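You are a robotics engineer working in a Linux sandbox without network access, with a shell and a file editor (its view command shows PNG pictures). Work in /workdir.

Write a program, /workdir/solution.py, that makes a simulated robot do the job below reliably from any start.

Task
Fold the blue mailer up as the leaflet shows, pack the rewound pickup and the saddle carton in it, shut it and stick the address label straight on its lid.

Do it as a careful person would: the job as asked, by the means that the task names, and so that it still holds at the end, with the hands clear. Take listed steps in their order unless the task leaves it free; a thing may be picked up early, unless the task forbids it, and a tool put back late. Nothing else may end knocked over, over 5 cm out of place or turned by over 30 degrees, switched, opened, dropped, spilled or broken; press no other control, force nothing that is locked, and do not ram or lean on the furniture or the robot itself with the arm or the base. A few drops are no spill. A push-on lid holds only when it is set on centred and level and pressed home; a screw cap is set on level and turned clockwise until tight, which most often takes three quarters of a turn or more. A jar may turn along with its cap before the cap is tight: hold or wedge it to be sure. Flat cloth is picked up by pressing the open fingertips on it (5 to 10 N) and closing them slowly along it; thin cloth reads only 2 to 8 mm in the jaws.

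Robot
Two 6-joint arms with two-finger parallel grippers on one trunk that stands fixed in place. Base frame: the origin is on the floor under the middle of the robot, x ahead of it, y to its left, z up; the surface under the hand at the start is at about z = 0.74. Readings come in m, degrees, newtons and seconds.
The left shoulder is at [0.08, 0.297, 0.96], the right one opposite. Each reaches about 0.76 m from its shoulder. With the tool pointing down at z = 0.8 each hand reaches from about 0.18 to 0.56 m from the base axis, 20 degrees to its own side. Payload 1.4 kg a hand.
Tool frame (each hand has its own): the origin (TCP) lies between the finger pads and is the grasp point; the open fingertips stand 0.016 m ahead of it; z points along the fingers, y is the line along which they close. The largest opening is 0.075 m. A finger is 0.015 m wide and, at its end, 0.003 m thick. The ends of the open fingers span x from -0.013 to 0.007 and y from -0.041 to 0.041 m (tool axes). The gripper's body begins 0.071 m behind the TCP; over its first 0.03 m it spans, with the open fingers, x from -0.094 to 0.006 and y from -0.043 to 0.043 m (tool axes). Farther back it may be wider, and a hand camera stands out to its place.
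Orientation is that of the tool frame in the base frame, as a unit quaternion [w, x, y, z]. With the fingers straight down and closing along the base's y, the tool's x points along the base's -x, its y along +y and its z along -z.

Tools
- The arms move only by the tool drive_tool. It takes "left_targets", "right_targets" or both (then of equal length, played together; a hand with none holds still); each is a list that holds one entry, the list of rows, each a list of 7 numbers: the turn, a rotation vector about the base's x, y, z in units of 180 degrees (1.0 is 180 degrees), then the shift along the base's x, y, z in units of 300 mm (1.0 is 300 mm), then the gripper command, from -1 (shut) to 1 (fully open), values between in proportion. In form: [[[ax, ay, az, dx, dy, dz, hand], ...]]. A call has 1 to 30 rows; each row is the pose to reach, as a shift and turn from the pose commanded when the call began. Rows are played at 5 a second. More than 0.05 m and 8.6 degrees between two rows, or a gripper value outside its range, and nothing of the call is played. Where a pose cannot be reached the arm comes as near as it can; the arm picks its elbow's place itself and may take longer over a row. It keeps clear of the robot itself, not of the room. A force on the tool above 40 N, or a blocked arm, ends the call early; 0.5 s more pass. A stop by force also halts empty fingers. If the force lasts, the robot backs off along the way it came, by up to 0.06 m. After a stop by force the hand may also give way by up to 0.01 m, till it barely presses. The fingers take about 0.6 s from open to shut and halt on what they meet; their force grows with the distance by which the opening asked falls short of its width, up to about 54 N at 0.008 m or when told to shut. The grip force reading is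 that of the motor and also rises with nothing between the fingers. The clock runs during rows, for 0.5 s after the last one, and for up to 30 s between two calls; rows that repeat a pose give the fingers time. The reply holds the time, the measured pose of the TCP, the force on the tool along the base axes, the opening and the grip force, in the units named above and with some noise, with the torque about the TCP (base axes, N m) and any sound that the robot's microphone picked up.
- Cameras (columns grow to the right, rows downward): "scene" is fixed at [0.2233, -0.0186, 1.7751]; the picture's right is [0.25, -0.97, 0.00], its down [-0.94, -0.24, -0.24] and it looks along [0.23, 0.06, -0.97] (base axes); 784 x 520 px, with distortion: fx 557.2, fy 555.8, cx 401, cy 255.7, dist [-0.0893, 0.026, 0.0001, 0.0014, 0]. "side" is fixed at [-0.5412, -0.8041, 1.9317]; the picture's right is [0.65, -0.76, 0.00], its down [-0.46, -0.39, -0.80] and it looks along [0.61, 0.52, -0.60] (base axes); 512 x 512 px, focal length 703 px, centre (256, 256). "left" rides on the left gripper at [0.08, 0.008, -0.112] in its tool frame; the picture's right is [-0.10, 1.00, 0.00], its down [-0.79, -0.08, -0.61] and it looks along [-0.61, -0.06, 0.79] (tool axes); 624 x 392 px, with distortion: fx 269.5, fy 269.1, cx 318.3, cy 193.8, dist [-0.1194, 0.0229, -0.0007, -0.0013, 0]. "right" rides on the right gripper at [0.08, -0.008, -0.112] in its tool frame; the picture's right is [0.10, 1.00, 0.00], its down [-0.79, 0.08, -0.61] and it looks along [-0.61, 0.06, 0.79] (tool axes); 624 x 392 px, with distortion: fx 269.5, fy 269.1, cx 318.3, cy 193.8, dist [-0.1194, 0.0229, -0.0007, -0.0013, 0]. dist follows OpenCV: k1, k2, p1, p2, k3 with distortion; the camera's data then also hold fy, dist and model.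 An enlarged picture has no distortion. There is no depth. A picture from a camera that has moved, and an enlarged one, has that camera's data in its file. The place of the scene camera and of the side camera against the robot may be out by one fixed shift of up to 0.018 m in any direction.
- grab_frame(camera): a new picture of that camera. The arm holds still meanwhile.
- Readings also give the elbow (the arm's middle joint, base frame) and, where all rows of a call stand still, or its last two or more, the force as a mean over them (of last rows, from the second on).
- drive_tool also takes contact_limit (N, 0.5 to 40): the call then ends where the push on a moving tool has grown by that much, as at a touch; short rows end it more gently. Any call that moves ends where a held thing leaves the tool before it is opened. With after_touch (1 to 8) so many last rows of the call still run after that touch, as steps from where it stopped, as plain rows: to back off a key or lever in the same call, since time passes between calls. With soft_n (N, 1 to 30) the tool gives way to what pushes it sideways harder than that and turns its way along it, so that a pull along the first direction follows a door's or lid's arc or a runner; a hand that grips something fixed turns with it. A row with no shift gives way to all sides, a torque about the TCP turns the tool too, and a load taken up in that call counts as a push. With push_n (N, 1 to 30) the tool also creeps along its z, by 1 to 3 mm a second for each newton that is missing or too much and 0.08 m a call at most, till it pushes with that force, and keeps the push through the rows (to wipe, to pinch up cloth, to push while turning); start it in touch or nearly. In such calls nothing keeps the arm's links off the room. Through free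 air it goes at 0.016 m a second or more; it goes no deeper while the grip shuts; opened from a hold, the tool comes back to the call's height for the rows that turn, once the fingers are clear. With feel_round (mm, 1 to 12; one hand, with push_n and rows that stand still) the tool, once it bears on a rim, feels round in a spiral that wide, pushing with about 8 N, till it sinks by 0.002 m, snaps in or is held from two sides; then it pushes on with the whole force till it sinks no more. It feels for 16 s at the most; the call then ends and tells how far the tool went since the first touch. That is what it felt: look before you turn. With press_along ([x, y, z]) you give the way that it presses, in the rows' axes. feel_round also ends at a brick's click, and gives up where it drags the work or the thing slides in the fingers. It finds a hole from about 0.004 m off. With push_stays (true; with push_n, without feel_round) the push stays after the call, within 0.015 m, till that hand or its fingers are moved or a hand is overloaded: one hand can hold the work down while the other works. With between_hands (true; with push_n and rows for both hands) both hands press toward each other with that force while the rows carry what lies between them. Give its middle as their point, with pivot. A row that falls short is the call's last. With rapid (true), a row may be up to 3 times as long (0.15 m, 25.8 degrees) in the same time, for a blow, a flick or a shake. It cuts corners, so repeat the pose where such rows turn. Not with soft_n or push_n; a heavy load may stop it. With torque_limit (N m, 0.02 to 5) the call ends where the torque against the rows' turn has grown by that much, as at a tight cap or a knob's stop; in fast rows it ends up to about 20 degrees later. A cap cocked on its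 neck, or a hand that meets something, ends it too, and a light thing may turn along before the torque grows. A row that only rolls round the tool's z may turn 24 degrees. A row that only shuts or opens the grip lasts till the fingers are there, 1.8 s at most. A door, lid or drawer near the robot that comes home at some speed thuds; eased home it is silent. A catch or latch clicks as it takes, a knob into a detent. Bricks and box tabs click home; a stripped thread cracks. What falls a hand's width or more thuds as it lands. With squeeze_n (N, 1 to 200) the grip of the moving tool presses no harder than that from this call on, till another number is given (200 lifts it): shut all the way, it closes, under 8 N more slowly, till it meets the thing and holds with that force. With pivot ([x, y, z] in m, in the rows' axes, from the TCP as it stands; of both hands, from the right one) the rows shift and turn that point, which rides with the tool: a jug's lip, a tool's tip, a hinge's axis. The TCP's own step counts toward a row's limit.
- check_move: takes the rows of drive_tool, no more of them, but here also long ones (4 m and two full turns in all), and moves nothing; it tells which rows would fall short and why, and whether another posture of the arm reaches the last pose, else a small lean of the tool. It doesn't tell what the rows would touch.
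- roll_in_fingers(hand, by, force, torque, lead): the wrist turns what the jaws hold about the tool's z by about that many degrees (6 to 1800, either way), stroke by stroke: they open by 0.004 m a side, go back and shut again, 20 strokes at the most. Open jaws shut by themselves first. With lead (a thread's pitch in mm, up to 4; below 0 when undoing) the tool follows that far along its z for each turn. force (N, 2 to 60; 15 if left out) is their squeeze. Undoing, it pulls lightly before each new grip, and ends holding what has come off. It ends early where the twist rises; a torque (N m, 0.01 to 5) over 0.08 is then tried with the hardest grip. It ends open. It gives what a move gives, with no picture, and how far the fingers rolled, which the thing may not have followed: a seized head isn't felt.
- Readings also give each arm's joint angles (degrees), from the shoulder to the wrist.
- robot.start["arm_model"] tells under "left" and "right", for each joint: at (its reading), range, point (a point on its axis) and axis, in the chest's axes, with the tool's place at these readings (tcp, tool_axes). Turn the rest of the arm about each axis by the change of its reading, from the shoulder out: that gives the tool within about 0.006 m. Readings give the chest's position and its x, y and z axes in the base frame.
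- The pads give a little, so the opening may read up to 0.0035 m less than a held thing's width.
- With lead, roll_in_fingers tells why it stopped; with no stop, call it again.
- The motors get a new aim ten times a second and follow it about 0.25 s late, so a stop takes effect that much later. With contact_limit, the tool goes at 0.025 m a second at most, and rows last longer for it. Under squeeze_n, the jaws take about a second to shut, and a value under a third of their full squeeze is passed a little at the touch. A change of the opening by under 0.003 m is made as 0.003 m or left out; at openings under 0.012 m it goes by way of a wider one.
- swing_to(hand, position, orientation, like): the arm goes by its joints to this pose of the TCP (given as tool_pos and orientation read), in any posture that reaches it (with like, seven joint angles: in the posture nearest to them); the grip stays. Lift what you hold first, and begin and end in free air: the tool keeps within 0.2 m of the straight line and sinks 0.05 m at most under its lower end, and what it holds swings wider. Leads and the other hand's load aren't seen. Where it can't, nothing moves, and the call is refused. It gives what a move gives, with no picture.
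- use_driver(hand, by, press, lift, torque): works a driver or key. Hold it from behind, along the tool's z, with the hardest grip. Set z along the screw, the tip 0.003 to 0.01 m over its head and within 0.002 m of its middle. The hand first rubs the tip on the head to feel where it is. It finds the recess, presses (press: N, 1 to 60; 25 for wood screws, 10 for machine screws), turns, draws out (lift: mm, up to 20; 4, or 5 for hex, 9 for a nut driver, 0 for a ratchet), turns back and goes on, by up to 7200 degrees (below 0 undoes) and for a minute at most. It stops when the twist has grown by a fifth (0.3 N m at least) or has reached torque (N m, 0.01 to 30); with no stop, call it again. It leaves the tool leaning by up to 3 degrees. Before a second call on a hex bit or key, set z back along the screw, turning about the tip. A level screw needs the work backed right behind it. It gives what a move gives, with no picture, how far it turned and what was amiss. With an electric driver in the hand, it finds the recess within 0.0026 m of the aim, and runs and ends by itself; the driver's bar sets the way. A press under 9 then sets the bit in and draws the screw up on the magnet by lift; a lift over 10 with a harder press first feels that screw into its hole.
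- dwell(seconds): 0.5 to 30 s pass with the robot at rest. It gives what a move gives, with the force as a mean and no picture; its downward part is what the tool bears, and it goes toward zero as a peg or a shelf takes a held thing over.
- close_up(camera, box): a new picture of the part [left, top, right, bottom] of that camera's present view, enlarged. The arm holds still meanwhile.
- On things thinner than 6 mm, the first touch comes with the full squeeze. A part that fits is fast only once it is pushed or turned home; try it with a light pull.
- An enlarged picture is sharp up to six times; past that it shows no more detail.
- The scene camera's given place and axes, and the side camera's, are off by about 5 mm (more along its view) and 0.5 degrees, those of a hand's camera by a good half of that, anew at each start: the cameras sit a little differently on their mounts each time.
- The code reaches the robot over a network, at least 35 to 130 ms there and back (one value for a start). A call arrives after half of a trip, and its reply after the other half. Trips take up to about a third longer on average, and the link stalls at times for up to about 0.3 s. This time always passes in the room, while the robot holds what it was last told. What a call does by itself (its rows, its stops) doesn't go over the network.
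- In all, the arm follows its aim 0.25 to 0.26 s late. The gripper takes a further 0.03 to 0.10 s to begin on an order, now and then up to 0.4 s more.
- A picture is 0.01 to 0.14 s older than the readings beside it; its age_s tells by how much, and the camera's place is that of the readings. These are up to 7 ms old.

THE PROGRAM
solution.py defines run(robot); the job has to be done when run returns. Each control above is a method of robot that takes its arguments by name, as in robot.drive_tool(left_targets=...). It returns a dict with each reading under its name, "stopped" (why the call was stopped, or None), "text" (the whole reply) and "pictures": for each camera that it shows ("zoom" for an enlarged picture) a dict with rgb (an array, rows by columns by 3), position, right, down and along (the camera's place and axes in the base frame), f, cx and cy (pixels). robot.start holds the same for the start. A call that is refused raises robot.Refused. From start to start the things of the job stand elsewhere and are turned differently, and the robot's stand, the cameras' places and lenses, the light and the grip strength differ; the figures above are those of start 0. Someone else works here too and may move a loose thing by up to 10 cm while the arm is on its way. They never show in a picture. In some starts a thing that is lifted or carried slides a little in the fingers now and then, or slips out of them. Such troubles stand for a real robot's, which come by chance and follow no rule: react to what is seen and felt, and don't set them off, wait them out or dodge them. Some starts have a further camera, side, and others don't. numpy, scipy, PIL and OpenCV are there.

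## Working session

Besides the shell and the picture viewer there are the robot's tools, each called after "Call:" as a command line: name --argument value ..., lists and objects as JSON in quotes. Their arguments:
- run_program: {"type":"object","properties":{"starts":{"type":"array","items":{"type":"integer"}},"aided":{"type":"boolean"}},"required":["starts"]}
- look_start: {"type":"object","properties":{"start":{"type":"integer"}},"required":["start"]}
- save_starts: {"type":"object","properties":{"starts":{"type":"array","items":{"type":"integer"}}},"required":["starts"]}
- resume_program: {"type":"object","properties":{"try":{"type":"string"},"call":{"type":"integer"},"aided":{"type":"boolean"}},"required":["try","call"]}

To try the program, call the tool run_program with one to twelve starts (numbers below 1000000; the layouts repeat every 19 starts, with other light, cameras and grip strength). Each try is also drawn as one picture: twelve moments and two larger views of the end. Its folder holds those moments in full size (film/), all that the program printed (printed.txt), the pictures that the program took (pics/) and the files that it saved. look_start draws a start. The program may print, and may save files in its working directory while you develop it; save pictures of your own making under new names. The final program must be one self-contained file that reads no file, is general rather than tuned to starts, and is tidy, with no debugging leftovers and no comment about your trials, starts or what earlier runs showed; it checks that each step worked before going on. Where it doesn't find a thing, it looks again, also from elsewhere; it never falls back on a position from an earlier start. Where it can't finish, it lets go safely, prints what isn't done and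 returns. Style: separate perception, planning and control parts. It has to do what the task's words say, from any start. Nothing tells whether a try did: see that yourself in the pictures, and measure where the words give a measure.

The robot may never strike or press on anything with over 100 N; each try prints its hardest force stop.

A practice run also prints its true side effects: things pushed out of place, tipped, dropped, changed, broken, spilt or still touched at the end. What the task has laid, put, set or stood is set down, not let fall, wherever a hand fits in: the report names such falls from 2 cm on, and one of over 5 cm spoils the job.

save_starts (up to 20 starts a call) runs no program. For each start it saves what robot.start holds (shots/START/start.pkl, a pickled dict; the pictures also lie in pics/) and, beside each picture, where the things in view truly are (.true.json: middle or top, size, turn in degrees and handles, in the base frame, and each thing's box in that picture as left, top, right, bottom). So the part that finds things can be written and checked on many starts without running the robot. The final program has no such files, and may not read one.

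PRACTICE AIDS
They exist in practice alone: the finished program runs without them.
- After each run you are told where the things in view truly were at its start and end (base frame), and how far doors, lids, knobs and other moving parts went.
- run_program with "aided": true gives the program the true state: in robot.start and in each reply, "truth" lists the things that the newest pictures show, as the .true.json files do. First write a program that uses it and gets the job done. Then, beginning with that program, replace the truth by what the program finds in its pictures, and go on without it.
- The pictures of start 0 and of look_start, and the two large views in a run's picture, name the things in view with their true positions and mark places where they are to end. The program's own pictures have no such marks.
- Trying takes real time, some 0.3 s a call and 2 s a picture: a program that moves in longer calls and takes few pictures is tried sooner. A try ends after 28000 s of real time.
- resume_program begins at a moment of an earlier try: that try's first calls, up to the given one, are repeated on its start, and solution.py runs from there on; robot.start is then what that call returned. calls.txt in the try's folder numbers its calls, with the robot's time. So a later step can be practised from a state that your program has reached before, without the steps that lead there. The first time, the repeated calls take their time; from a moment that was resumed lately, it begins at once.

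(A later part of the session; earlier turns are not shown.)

```bash
cd /workdir; cat src/10_geometry.py src/20_things.py
```

```text
"""Fold a roll-end mailer, pack two things in it, shut it and label it.

Lengths are in millimetres, joint angles in radians and all other angles in degrees.
The mailer's own frame has X to the right, Y from the front wall to the lid and Z up.
"""
import copy
import functools
import itertools
import re

import cv2
import numpy as np
from scipy.optimize import least_squares
from scipy.sparse.csgraph import dijkstra
from scipy.spatial.transform import Rotation

X, Y, Z = np.eye(3)
HANDS = ("left", "right")
OTHER = {"left": "right", "right": "left"}
SIDE = {"left": -1, "right": 1}


class Trouble(Exception):
    """A step cannot be done."""


class Setback(Trouble):
    """A step did not work, but may when it is planned afresh."""


# ======================================================================================
# Geometry
# ======================================================================================

def sin(degrees):
    return np.sin(np.radians(degrees))


def cos(degrees):
    return np.cos(np.radians(degrees))


def unit(v):
    v = np.asarray(v, float)
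    return v / np.linalg.norm(v, axis=-1, keepdims=True)


def turn(axis, degrees):
    return cv2.Rodrigues(unit(axis) * np.radians(degrees))[0]


def pose(position=(0, 0, 0), axes=np.eye(3)):
    position, axes = np.asarray(position, float), np.asarray(axes, float)
    frame = np.zeros(np.broadcast_shapes(position.shape[:-1], axes.shape[:-2]) + (4, 4))
    frame[..., :3, :3], frame[..., :3, 3], frame[..., 3, 3] = axes, position, 1
    return frame


def small_motion(x):
    """The pose for a shift x[:3] and a rotation vector x[3:6] in degrees."""
    return pose(x[:3], cv2.Rodrigues(np.radians(np.array(x[3:6], float)))[0])


def flat_pose(x, y, yaw, z):
    return pose((x, y, z), turn(Z, yaw))


def yaw_of(frame):
    return np.degrees(np.arctan2(frame[1, 0], frame[0, 0]))


def wrap(angle, period=360):
    return (angle + period / 2) % period - period / 2


def apply(frame, points):
    return np.asarray(points, float) @ frame[:3, :3].T + frame[:3, 3]


def inverse(frame):
    return np.linalg.inv(frame)


def turn_between(a, b):
    """The rotation vector, in degrees, that takes the axes of pose a to those of pose b."""
    return np.degrees(Rotation.from_matrix(b[..., :3, :3] @ np.swapaxes(a[..., :3, :3], -1, -2)).as_rotvec())


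def blend(a, b, share):
    axes = cv2.Rodrigues(np.radians(turn_between(a, b)) * share)[0] @ a[:3, :3]
    return pose(a[:3, 3] * (1 - share) + b[:3, 3] * share, axes)


def arc(centre, radius, first, last, count):
    return [(centre[0] + radius * cos(a), centre[1] + radius * sin(a)) for a in np.linspace(first, last, count)]


def rectangle(x0, x1, y0, y1):
    return [(x0, y0), (x1, y0), (x1, y1), (x0, y1)]


# ======================================================================================
# Models of the things
# ======================================================================================

TABLE = 740.0
CARD = 2.6
HALF_WIDTH, HALF_DEPTH, WALL = 83.3, 51.5, 58.0
LID_END = 209.4
FULL_FOLD = 141.0
SIZES = {"pickup": (92, 19, 16), "carton": (72, 44, 17), "feeder": (120, 118, 75), "label": (60, 80, 0)}
ITEMS = ("carton", "pickup")
LABEL_ON_FEEDER = (0, -42.7, 75)
LEAFLET_SLOPE = 58.0


class Panel:
    """A flat piece of the blank: its outline there, and the crease that joins it to its parent."""

    def __init__(self, parent, hinge, outward, outline):
        self.parent = parent
        self.hinge = np.array([*hinge, CARD / 2])
        self.outward = np.array([*outward, 0.0])
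        self.axis = np.cross(self.outward, Z)
        self.outline = np.array(outline, float)
        if cv2.contourArea(self.outline.astype(np.float32), oriented=True) < 0:
            self.outline = self.outline[::-1]
        hull = cv2.convexHull(self.outline.astype(np.float32))[:, 0].astype(float)
        along = unit(np.roll(hull, -1, 0) - hull)
        self.normals = np.c_[along[:, 1], -along[:, 0]]
        self.limits = (self.normals * hull).sum(1)
        on_crease = np.abs((self.outline - hinge) @ outward) < 1
        self.stiffness = 0.021 * np.ptp(self.outline[on_crease] @ self.axis[:2]) if parent else 0.0


def cut_panels():
    def mirrored(half):
        return half + [(-x, y) for x, y in half[::-1] if x > 0.01]

    panels = {
        "base": Panel(None, (0, HALF_DEPTH), (0, -1), rectangle(-HALF_WIDTH, HALF_WIDTH, -HALF_DEPTH, HALF_DEPTH)),
        "front": Panel("base", (0, -HALF_DEPTH), (0, -1),
                       mirrored(arc((0, -109.6), 11, 90, 0, 5) + [(80, -109.6), (80, -HALF_DEPTH)])),
        "back": Panel("base", (0, HALF_DEPTH), (0, 1), rectangle(-80, 80, HALF_DEPTH, 109.4)),
        "lid": Panel("back", (0, 109.4), (0, 1), rectangle(-72.5, 72.5, 109.4, 209.4)),
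        "tuck": Panel("lid", (0, 209.4), (0, 1), mirrored([(67.3, 209.4)] + arc((46.3, 240.3), 21, 0, 90, 5))),
    }
    ear = [(80, 55), (123.5, 55), (127.5, 59), (127.5, 92), (102, 106), (80, 107.3)]
    wing = [(72.5, 112.5), (79, 113.5), (86, 116.5), (94.5, 122.3), (103, 130.5), (113, 143.5), (121, 155),
            (121, 185.5), (72.5, 202.5)]
    for name, s in SIDE.items():
        def add(part, parent, hinge_x, outline):
            panels[f"{name} {part}"] = Panel(parent, (s * hinge_x, 0), (s, 0), [(s * x, y) for x, y in outline])
        add("front ear", "front", 80, [(x, -y) for x, y in ear])
        add("back ear", "back", 80, ear)
        add("outer", "base", HALF_WIDTH, rectangle(HALF_WIDTH, 141.3, -52.9, 52.9))
        add("top", f"{name} outer", 141.3, rectangle(141.3, 148.1, -48.7, 48.7))
        add("inner", f"{name} top", 148.1, [(148.1, -48.4), (204.3, -45.8), (204.3, 45.8), (148.1, 48.4)])
        add("wing", "lid", 72, wing)
    return panels


PANELS = cut_panels()
CREASES = [name for name in PANELS if name != "base"]
EARS = {wall: [f"{side} {wall} ear" for side in SIDE] for wall in ("front", "back")}


class Mailer:
    """The mailer's place on the table and the angle of each crease; the base's angle tips it back over its rear edge."""

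    def __init__(self, frame, angles=None):
        self.frame = frame
        self.angles = dict.fromkeys(PANELS, 0.0) | (angles or {})
        self.frames = None

    def folded(self, angles):
        return Mailer(self.frame, self.angles | angles)

    def moved(self, frame):
        return Mailer(frame, self.angles)

    def panel_frames(self):
        """For each panel, the pose that takes its points from the flat blank to the room."""
        if self.frames is None:
            self.frames = {}
            for name, panel in PANELS.items():
                axes = turn(panel.axis, self.angles[name])
                self.frames[name] = self.frames.get(panel.parent, self.frame) @ pose(panel.hinge - axes @ panel.hinge, axes)
        return self.frames

    def point(self, x, y, z=0.0):
        return apply(self.frame, (x, y, z))

    def top(self):
        frames = self.panel_frames()
        return max((panel.outline @ frames[name][2, :2]).max() + frames[name][2, 3] for name, panel in PANELS.items()) + CARD

    def rise(self, name):
        """How high above the table the underside of a panel's free edge is."""
        panel = PANELS[name]
        edge = panel.outline[np.argmax(panel.outline @ panel.outward[:2])]
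        return apply(self.panel_frames()[name], (*edge, 0))[2] - self.frame[2, 3]

    def direction(self, x, y, z=0.0):
        return self.frame[:3, :3] @ (x, y, z)

    def torque(self, name, angle):
        """What it takes, in N mm, to bend a crease from where it rests to this angle."""
        return PANELS[name].stiffness * np.clip(angle - self.angles[name] + 3, 0, angle / 2 + 6)

    def sprung_back(self, angles, held=False):
        """The mailer after creases were bent to these angles and let go: they keep about half."""
        share = 0.58 if held else 0.52
        return self.folded({name: max(self.angles[name], share * angle - 3) for name, angle in angles.items()})

    def distances(self, points, names=PANELS, within=np.inf):
        """How far each point is from the nearest of these panels; exact up to the given distance."""
        frames = self.panel_frames()
        nearest = np.full(len(points), np.inf, points.dtype)
        for name in names:
            panel, frame = PANELS[name], frames[name].astype(points.dtype)
            above = np.abs(points @ frame[:3, 2] - frame[:3, 3] @ frame[:3, 2] - CARD / 2) - CARD / 2
            near = np.flatnonzero(above < within)
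            flat = frame[:3, :2].T @ (points[near] - frame[:3, 3]).T
            beside = (panel.normals.astype(points.dtype) @ flat - panel.limits.astype(points.dtype)[:, None]).max(0)
            nearest[near] = np.minimum(nearest[near], np.hypot(np.maximum(beside, 0), np.maximum(above[near], 0)))
        return nearest


class Block:
    """A box-shaped thing or obstacle; the frame's origin is its middle."""

    def __init__(self, frame, size):
        self.frame, self.size = frame, np.array(size, float)
        self.top = frame[2, 3] + np.abs(frame[2, :3]) @ self.size / 2

    def distances(self, points):
        frame = self.frame.astype(points.dtype)
        beyond = np.abs(frame[:3, :3].T @ (points - frame[:3, 3]).T) - self.size.astype(points.dtype)[:, None] / 2
        return np.sqrt((np.maximum(beyond, 0) ** 2).sum(0)) + np.minimum(beyond.max(0), 0)


def obstacle(name, frame):
    """The block that a thing fills, from its pose on the table."""
    if name == "leaflet":
        return Block(frame @ pose(axes=turn(X, LEAFLET_SLOPE)) @ pose((0, 151, -60)), (440, 302, 120))
    if name == "feeder":
        return Block(frame @ pose((0, -12, 37.5)), (120, 142, 75))
    return Block(frame @ pose((0, 0, SIZES[name][2] / 2)), SIZES[name])


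def spheres_in(name, frame):
    """Spheres (x, y, z, radius) that roughly fill a thing that is to be packed."""
    length, width, height = SIZES[name]
    middles = itertools.product(np.linspace(8 - length / 2, length / 2 - 8, 7), np.linspace(8 - width / 2, width / 2 - 8, 3), [height / 2])
    return np.c_[apply(frame, list(middles)), np.full(21, 12.0)]
```

```bash
cd /workdir; cat src/30_arm.py src/50_planning.py
```

```text
# ======================================================================================
# Model of the arms
# ======================================================================================

FINGER_TIP = 16.0
FULL_OPENING = 75.0
SHOULDER_OUT, UPPER_ARM, FOREARM, WRIST, HAND_LENGTH, HAND_OFFSET = 20.0, 264.0, 252.24, 74.0, 166.3, 44.0
FOREARM_BEND = np.radians(13.76)
REAL_JOINTS = [0, 1, 3, 4, 5, 6]
JOINT_STIFFNESS = np.array([78e3, 78e3, 78e3, 11e3, 11e3, 11e3])
DOWN = np.diag([-1.0, 1.0, -1.0])
TIP_IN_TOOL = pose((0, 0, FINGER_TIP))
PLATFORM = Block(pose((0, 0, 868)), (330, 900, 50))


def spin(axis, angles):
    """Rotation matrices about the x, y or z axis (0, 1 or 2) for an array of angles in radians."""
    i, j = (axis + 1) % 3, (axis + 2) % 3
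    matrix = np.zeros(np.shape(angles) + (3, 3))
    matrix[..., axis, axis] = 1
    matrix[..., i, i] = matrix[..., j, j] = np.cos(angles)
    matrix[..., j, i], matrix[..., i, j] = np.sin(angles), -np.sin(angles)
    return matrix


def finger_balls():
    """Spheres (x, y, z, radius) that fill both shut fingers, in the frame between the fingertips."""
    balls = []
    for back, thick, heel in ((1.5, 3, -5.5), (6, 3.6, -9), (12, 4.2, -14), (19, 5, -20), (27, 6.5, -27),
                              (36, 11, -33), (47, 15, -42), (60, 20, -56), (74, 22, -82)):
        for x in np.linspace(heel, 7 - thick / 2, max(2, int((7 - heel) / max(thick, 7)) + 1)):
            balls += [(x, s * (0.045 * back + thick / 2), -back, thick / 2) for s in (-1, 1)]
    return balls


FINGER_BALLS = finger_balls()
NO_LOAD = np.tile((-44.0, 0, -135), (4, 1))
HAND_BALLS = np.array(FINGER_BALLS
                      + [(x, y, -104, 15) for x in np.linspace(-81, -7, 4) for y in np.linspace(-30, 30, 4)]
                      + [(-44, 0, -z, 32) for z in (135, 160, 181)] + [(-84, 0, -130, 14)]
                      + [(x, 0, -139, 8) for x in (0, 20, 40, 60)] + [(87, 0, -138, 22)] + [(*at, 13) for at in NO_LOAD])
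SPREAD = np.sign(HAND_BALLS[:, 1]) * (np.arange(len(HAND_BALLS)) < len(FINGER_BALLS)) / 2
LINKS = ((40, 5), (38, 7), (34, 3), (39, 2), (30, 2))
BALL_RADII = np.concatenate([HAND_BALLS[:, 3]] + [np.full(count, radius) for radius, count in LINKS]).astype(np.float32)
BALL_BACK = np.r_[-HAND_BALLS[:, 2], np.full(len(BALL_RADII) - len(HAND_BALLS), 200)].astype(np.float32)


class Arm:
    """Kinematics of one arm. Poses are those of the point between the fingertips."""

    def __init__(self, name, model, chest):
        self.name = name
        self.mirror = -SIDE[name]
        points = 1000 * (np.array(model["point"]) + chest)
        self.root = np.array([points[0, 0], points[0, 1], points[1, 2]])
        self.limits = np.radians(np.array(model["range"])[REAL_JOINTS])
        self.zero_error = np.zeros(6)
        self.load = NO_LOAD

    def skeleton(self, q):
        """Shoulder, elbow, wrist and hand joints, the wrist's axes and the fingertips' pose."""
        heading = spin(2, -self.mirror * q[..., 0])
        upper = q[..., 1]
        fore = upper + q[..., 2] - FOREARM_BEND
        pitch = upper + q[..., 2] + q[..., 3]
        shoulder = self.root + SHOULDER_OUT * heading[..., 0]
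        elbow = shoulder + UPPER_ARM * (heading @ spin(1, upper))[..., 2]
        wrist = elbow + FOREARM * (heading @ spin(1, fore))[..., 2]
        wrist_axes = heading @ spin(1, pitch - np.pi)
        hand = wrist - WRIST * wrist_axes[..., 2]
        axes = wrist_axes @ spin(0, self.mirror * (q[..., 4] - np.pi / 2)) @ spin(2, self.mirror * q[..., 5]) @ DOWN
        tip = pose(hand + axes @ (HAND_OFFSET, 0, HAND_LENGTH + FINGER_TIP), axes)
        return shoulder, elbow, wrist, hand, wrist_axes, tip

    def forward(self, q):
        return self.skeleton(q)[-1]

    def solve(self, tip):
        """Joint angles for poses of the fingertips, and how many degrees they stay within the limits."""
        axes = tip[..., :3, :3]
        hand = tip[..., :3, 3] - axes @ (HAND_OFFSET, 0, HAND_LENGTH + FINGER_TIP) - self.root
        heading = np.arctan2(hand[..., 1], hand[..., 0])
        local = spin(2, -heading) @ axes @ DOWN
        tilt = np.arctan2(local[..., 0, 2], local[..., 2, 2])
        yaw = np.arcsin(np.clip(-local[..., 1, 2], -1, 1))
        roll = np.arctan2(local[..., 1, 0], local[..., 1, 1])
        out = np.hypot(hand[..., 0], hand[..., 1]) - SHOULDER_OUT + WRIST * np.sin(tilt)
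        up = hand[..., 2] + WRIST * np.cos(tilt)
        stretch = (out ** 2 + up ** 2 - UPPER_ARM ** 2 - FOREARM ** 2) / (2 * UPPER_ARM * FOREARM)
        bend = np.arccos(np.clip(stretch, -1, 1))
        upper = np.arctan2(out, up) - np.arctan2(FOREARM * np.sin(bend), UPPER_ARM + FOREARM * np.cos(bend))
        elbow = bend + FOREARM_BEND
        q = np.stack([-self.mirror * heading, upper, elbow, tilt + np.pi - upper - elbow,
                      self.mirror * yaw + np.pi / 2, self.mirror * roll], -1)
        slack = np.degrees(np.minimum(q - self.limits[:, 0], self.limits[:, 1] - q).min(-1))
        slack = np.minimum(slack, np.degrees(np.minimum(bend, np.pi / 2 - np.abs(yaw))) - 12)
        return q, np.where(stretch < 1, slack, -90)

    def sag(self, q):
        """How far each joint gives under the arm's weight beyond what its motor reads."""
        shoulder, elbow, wrist, hand, axes, tip = self.skeleton(q)
        gripper = tip[..., :3, 3] + tip[..., :3, :3] @ (-42, 0, -116)
        loads = [((shoulder + elbow) / 2, 1.4), ((elbow + wrist) / 2, 1.0), ((wrist + hand) / 2, 0.45),
                 (hand, 0.4), (gripper, 0.7)]

        def moment(joint, axis, carried):
            return sum((np.cross(at - joint, -0.00981 * mass * Z) * axis).sum(-1) for at, mass in carried)

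        give = np.zeros(q.shape)
        give[..., 1] = 0.07 * moment(shoulder, axes[..., 1], loads)
        give[..., 3] = 0.6 * moment(wrist, axes[..., 1], loads[2:])
        give[..., 4] = 0.35 * moment(hand, self.mirror * axes[..., 0], loads[4:])
        return np.radians(give)

    def true_joints(self, motor):
        return motor + self.zero_error + self.sag(motor)

    def motor_joints(self, q):
        return q - self.zero_error - self.sag(q)

    def lead(self, q, force):
        """How far the motors must aim beyond these angles for the fingertips to press with a force."""
        moves = self.forward(q + 1e-4 * np.eye(6))[:, :3, 3] - self.forward(q)[:3, 3]
        return moves @ force / 1e-4 / JOINT_STIFFNESS

    def balls(self, q, opening):
        """Centres of the spheres (BALL_RADII) that fill the fingers, the hand, its load and the arm."""
        shoulder, elbow, wrist, hand, axes, tip = self.skeleton(q)
        local = np.r_[HAND_BALLS[:-len(NO_LOAD), :3], self.load] + np.multiply.outer(opening, SPREAD)[..., None] * Y
        centres = [tip[..., None, :3, 3] + local @ np.swapaxes(tip[..., :3, :3], -1, -2)]
        ahead = axes[..., 0]
        hump = elbow + 58 * np.cross(unit(wrist - elbow), axes[..., 1])
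        ends = ((shoulder, elbow), (hump, wrist), (wrist, hand), (hand + 40 * ahead, hand + 68 * ahead),
                (wrist + 30 * ahead, wrist + 60 * ahead))
        for (a, b), (_, count) in zip(ends, LINKS):
            share = np.linspace(0, 1, count)[:, None]
            centres.append(a[..., None, :] * (1 - share) + b[..., None, :] * share)
        return np.concatenate(centres, -2).astype(np.float32)
# ======================================================================================
# Planning: clearances, the hand's attitude along a stroke, routes through free air
# ======================================================================================

CLEAR = np.minimum(2 + 0.08 * BALL_BACK, 11)
CLEAR_IN_TOUCH = np.where(BALL_BACK < 10, -99, np.minimum(0.07 * BALL_BACK - 2, 6))
CLEAR_OF_ROBOT = 14.0
AMPLE = 25.0


class Stop:
    """A station of a stroke: the poses that may serve, and what the hand does and meets there."""

    def __init__(self, poses, mailer, opening=0.0, force=(0, 0, 0), touch=(), ignore=(), cost=0.0, speed=50.0, toward=None):
        self.poses = np.reshape(poses, (-1, 4, 4))
        self.cost = cost + np.zeros(len(self.poses))
        self.mailer, self.touch, self.ignore = mailer, touch, ignore
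        self.opening, self.force, self.speed = opening, np.array(force, float), speed
        self.pose, self.apart, self.toward = self.poses[0], False, toward

    def at(self, frame):
        """The same stop with the mailer lying elsewhere; one that is apart from the mailer stays where it is."""
        shift, moved = np.eye(4) if self.apart else frame @ inverse(self.mailer.frame), copy.copy(self)
        moved.poses, moved.pose, moved.force = shift @ self.poses, shift @ self.pose, shift[:3, :3] @ self.force
        moved.mailer = self.mailer.moved(frame)
        return moved


class Room:
    """What the arms have to keep clear of, besides the mailer and each other."""

    def __init__(self, blocks=(), near_edge=0.0, left_edge=np.inf):
        self.blocks, self.near_edge, self.left_edge = dict(blocks), near_edge, left_edge

    def without(self, names):
        return Room({name: block for name, block in self.blocks.items() if name not in names}, self.near_edge, self.left_edge)

    def slack(self, balls, mailer, touch=(), ignore=(), others=None):
        """For each posture, how much more room its spheres have than they need (AMPLE at most)."""
        points = balls.reshape(-1, 3)
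        radii, clear, in_touch = (np.tile(a, len(balls)) for a in (BALL_RADII, CLEAR, CLEAR_IN_TOUCH))
        lowest = points[:, 2] - radii - clear
        slack = np.minimum(points[:, 2] - radii - mailer.frame[2, 3] - (in_touch if "table" in touch else clear), AMPLE)

        def limit(top, distances, needed):
            low = np.flatnonzero(lowest < top + AMPLE)
            slack[low] = np.minimum(slack[low], distances(points[low], radii[low]) - radii[low] - needed[low])

        limit(PLATFORM.top, lambda at, _: PLATFORM.distances(at), np.maximum(clear, CLEAR_OF_ROBOT))
        for name, block in self.blocks.items():
            if name not in ignore:
                limit(block.top, lambda at, _: block.distances(at), in_touch if name in touch else clear)
        for touched, needed in ((True, in_touch), (False, clear)):
            names = [name for name in PANELS if (name in touch) == touched and name not in ignore]
            limit(mailer.top(), lambda at, r: mailer.distances(at, names, r + AMPLE + 11), needed)
        slack = slack.reshape(len(balls), -1).min(1)
        if others is not None:
            free = np.flatnonzero(slack > -4)
            slack[free] = np.minimum(slack[free], gaps(balls[free], others) - CLEAR_OF_ROBOT)
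        return slack


def gaps(balls, others):
    """The least distance between each posture's spheres and those of the other arm's postures."""
    coarse = (BALL_BACK > 30) | (np.arange(len(BALL_BACK)) % 6 == 0)
    mine, radii = balls[:, coarse] - others[0, 0], BALL_RADII[coarse]
    least = np.full(len(balls), np.inf)
    for other in others[:, coarse] - others[0, 0]:
        low, high = (other - radii[:, None]).min(0), (other + radii[:, None]).max(0)
        near = (np.maximum(low - mine, mine - high).max(-1) < radii + CLEAR_OF_ROBOT + AMPLE)
        points = mine[near]
        squares = (points ** 2).sum(1) + (other ** 2).sum(1)[:, None] - 2 * other @ points.T
        distances = np.full(near.shape, np.inf, np.float32)
        distances[near] = (np.sqrt(np.maximum(squares, 0)) - radii[:, None]).min(0, initial=np.inf)
        least = np.minimum(least, (distances - radii).min(1))
    return least


def rate(arm, room, stop, chosen, others):
    """The cost of some of a stop's poses: its own, and more near joint limits and obstacles."""
    q, joint_slack = arm.solve(stop.poses[chosen])
    cost = stop.cost[chosen] + np.where(joint_slack < 4, np.inf, np.maximum(16 - joint_slack, 0) ** 2 / 60)
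    open_ = np.flatnonzero(np.isfinite(cost))
    if len(open_):
        slack = room.slack(arm.balls(q[open_], stop.opening), stop.mailer, stop.touch, stop.ignore, others)
        cost[open_] += np.where(slack < -3, np.inf, np.maximum(10 - slack, 0) ** 2 / 60 + np.maximum(-slack, 0) * 2)
    return cost


def plan_stroke(arm, room, stops, others=None):
    """Choose a pose at each stop so that the hand keeps clear and turns little; gives the cost."""
    trail, total, before = [], None, None
    for stop in stops:
        axes = stop.poses[:, :3, :3].reshape(-1, 9).astype(np.float32)
        if before is None:
            best, came = np.zeros(len(axes)), np.zeros(len(axes), int)
        else:
            squares = np.maximum(3 - axes @ before.T, 0) * 3283
            through = np.where((squares < 33 ** 2) | (squares.size == 1), squares / 500 + np.sqrt(squares) / 40, np.inf) + total
            best, came = through.min(1), through.argmin(1)
        chosen = np.flatnonzero(np.isfinite(best + stop.cost))
        cost = best[chosen] + rate(arm, room, stop, chosen, others)
        keep = np.argsort(cost)[:min(np.isfinite(cost).sum(), 700)]
        if not len(keep):
            return np.inf
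        chosen, total = chosen[keep], cost[keep].astype(np.float32)
        trail.append((chosen, came[chosen]))
        before = axes[chosen]
    place = 0
    for stop, (chosen, came) in zip(stops[::-1], trail[::-1]):
        stop.pose, place = stop.poses[chosen[place]], came[place]
    return float(total[0]) / len(stops)


def plan_route(arm, room, mailer, start, goal, others):
    """A way through free air between two (pose, opening) pairs, as stops; slow where it is narrow."""
    def state(tip, opening):
        return np.r_[arm.solve(tip)[0], opening]

    def slack(states):
        return room.slack(arm.balls(states[:, :6], states[:, 6]), mailer, others=others)

    def places(states):
        return arm.forward(states[:, :6])[:, :3, 3]

    def leg(a, b):
        states = a + (b - a) * np.linspace(0, 1, int(np.linalg.norm((b - a) * weights) / 7) + 2)[:, None]
        from_ends = np.linalg.norm(places(states)[:, None] - places(ends), axis=-1)
        needed = np.minimum((np.minimum(end_slack, 6) - 1.5 + 0.15 * from_ends).min(1), 6)
        room_left = slack(states)
        return states, room_left, None if (room_left >= needed).all() else states[np.argmin(room_left - needed)]

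    def waypoints(count):
        tips = []
        for tip, _ in (start, goal):
            ways = (-tip[:3, 2], Z, unit(Z - tip[:3, 2]), unit(Z + arm.mirror * Y), unit(Z - X), unit(0.2 * Z + arm.mirror * Y))
            tips += [pose(away * way) @ tip for away in (20, 50, 100, 170) for way in ways]
            for away in np.geomspace(12, 220, count):
                tips.append(pose(away * unit(random.normal(0, 1, 3) + 0.6 * Z)) @ tip @ small_motion([0, 0, 0, *random.normal(0, away / 14, 3)]))
        spots = random.uniform((250, 60, 880), (480, 400, 1060), (60, 3)) * (1, arm.mirror, 1)
        openings = [start[1]] * (len(tips) // 2) + [goal[1]] * (len(tips) // 2 + len(spots))
        q, joint_slack = arm.solve(np.array(tips + [natural_pose(arm, spot, *random.normal(0, (20, 20, 50))) for spot in spots]))
        states = np.c_[q, openings]
        return np.concatenate([ends, states[(joint_slack > 6) & (slack(states) > 2)]])

    def search(nodes, power):
        """Try the shortest way through some nodes; drop its blocked legs, shun others that pass near them, and try again."""
        squares, legs = (((nodes[:, None] - nodes) * weights) ** 2).sum(-1) + 1e-6, {}
        lengths = squares ** (power / 2) + 25
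        for _ in range(150 * power):
            before, way = dijkstra(lengths, indices=1, return_predecessors=True)[1], [0]
            if before[0] < 0:
                break
            while way[-1] != 1:
                way.append(before[way[-1]])
            pairs = list(zip(way, way[1:]))
            legs |= {pair: leg(*nodes[list(pair)]) for pair in pairs if pair not in legs}
            blocked = [pair for pair in pairs if legs[pair][2] is not None]
            if not blocked:
                return nodes[way], [legs[pair][:2] for pair in pairs]
            for pair in blocked:
                off = (((nodes - legs[pair][2]) * weights) ** 2).sum(1)
                toward = off[:, None] - off + squares
                share = np.clip(toward / squares / 2, 0, 1)
                lengths *= 1 + 0.6 * (off[:, None] + share * (share * squares - toward) < 30 ** 2)
                lengths[pair] = lengths[pair[::-1]] = 0
        return None

    weights = np.array([380, 380, 330, 240, 190, 110, 0.6])
    ends = np.array([state(*start), state(*goal)])
    end_slack, random = slack(ends), np.random.default_rng(0)
    found = search(waypoints(0), 1) or search(waypoints(80), 2) or search(waypoints(250), 2)
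    if not found:
        raise Trouble(f"no free way for the {arm.name} arm")
    stops = []
    for states, room_left in search(np.concatenate([ends, found[0][1:-1]]), 1)[1]:
        speeds = np.clip(50 + 9 * np.array([room_left[max(i - 5, 0):i + 6].min() for i in range(len(states))]), 45, 260)
        stops += [Stop(tip, mailer, opening, speed=speed) for tip, opening, speed in zip(arm.forward(states[:, :6]), states[:, 6], speeds)][1:]
    for stop in stops[-2:]:
        stop.speed = min(stop.speed, 60)
    return stops


def natural_pose(arm, position, pitch=0.0, sideways=0.0, roll=0.0):
    """Fingers down in the arm's own plane, then pitched outward, swung sideways and rolled."""
    heading = np.degrees(np.arctan2(*(np.asarray(position)[:2] - arm.root[:2])[::-1]))
    return pose(position, turn(Z, heading) @ turn(Y, -pitch) @ turn(X, sideways) @ turn(Z, roll) @ DOWN)
```

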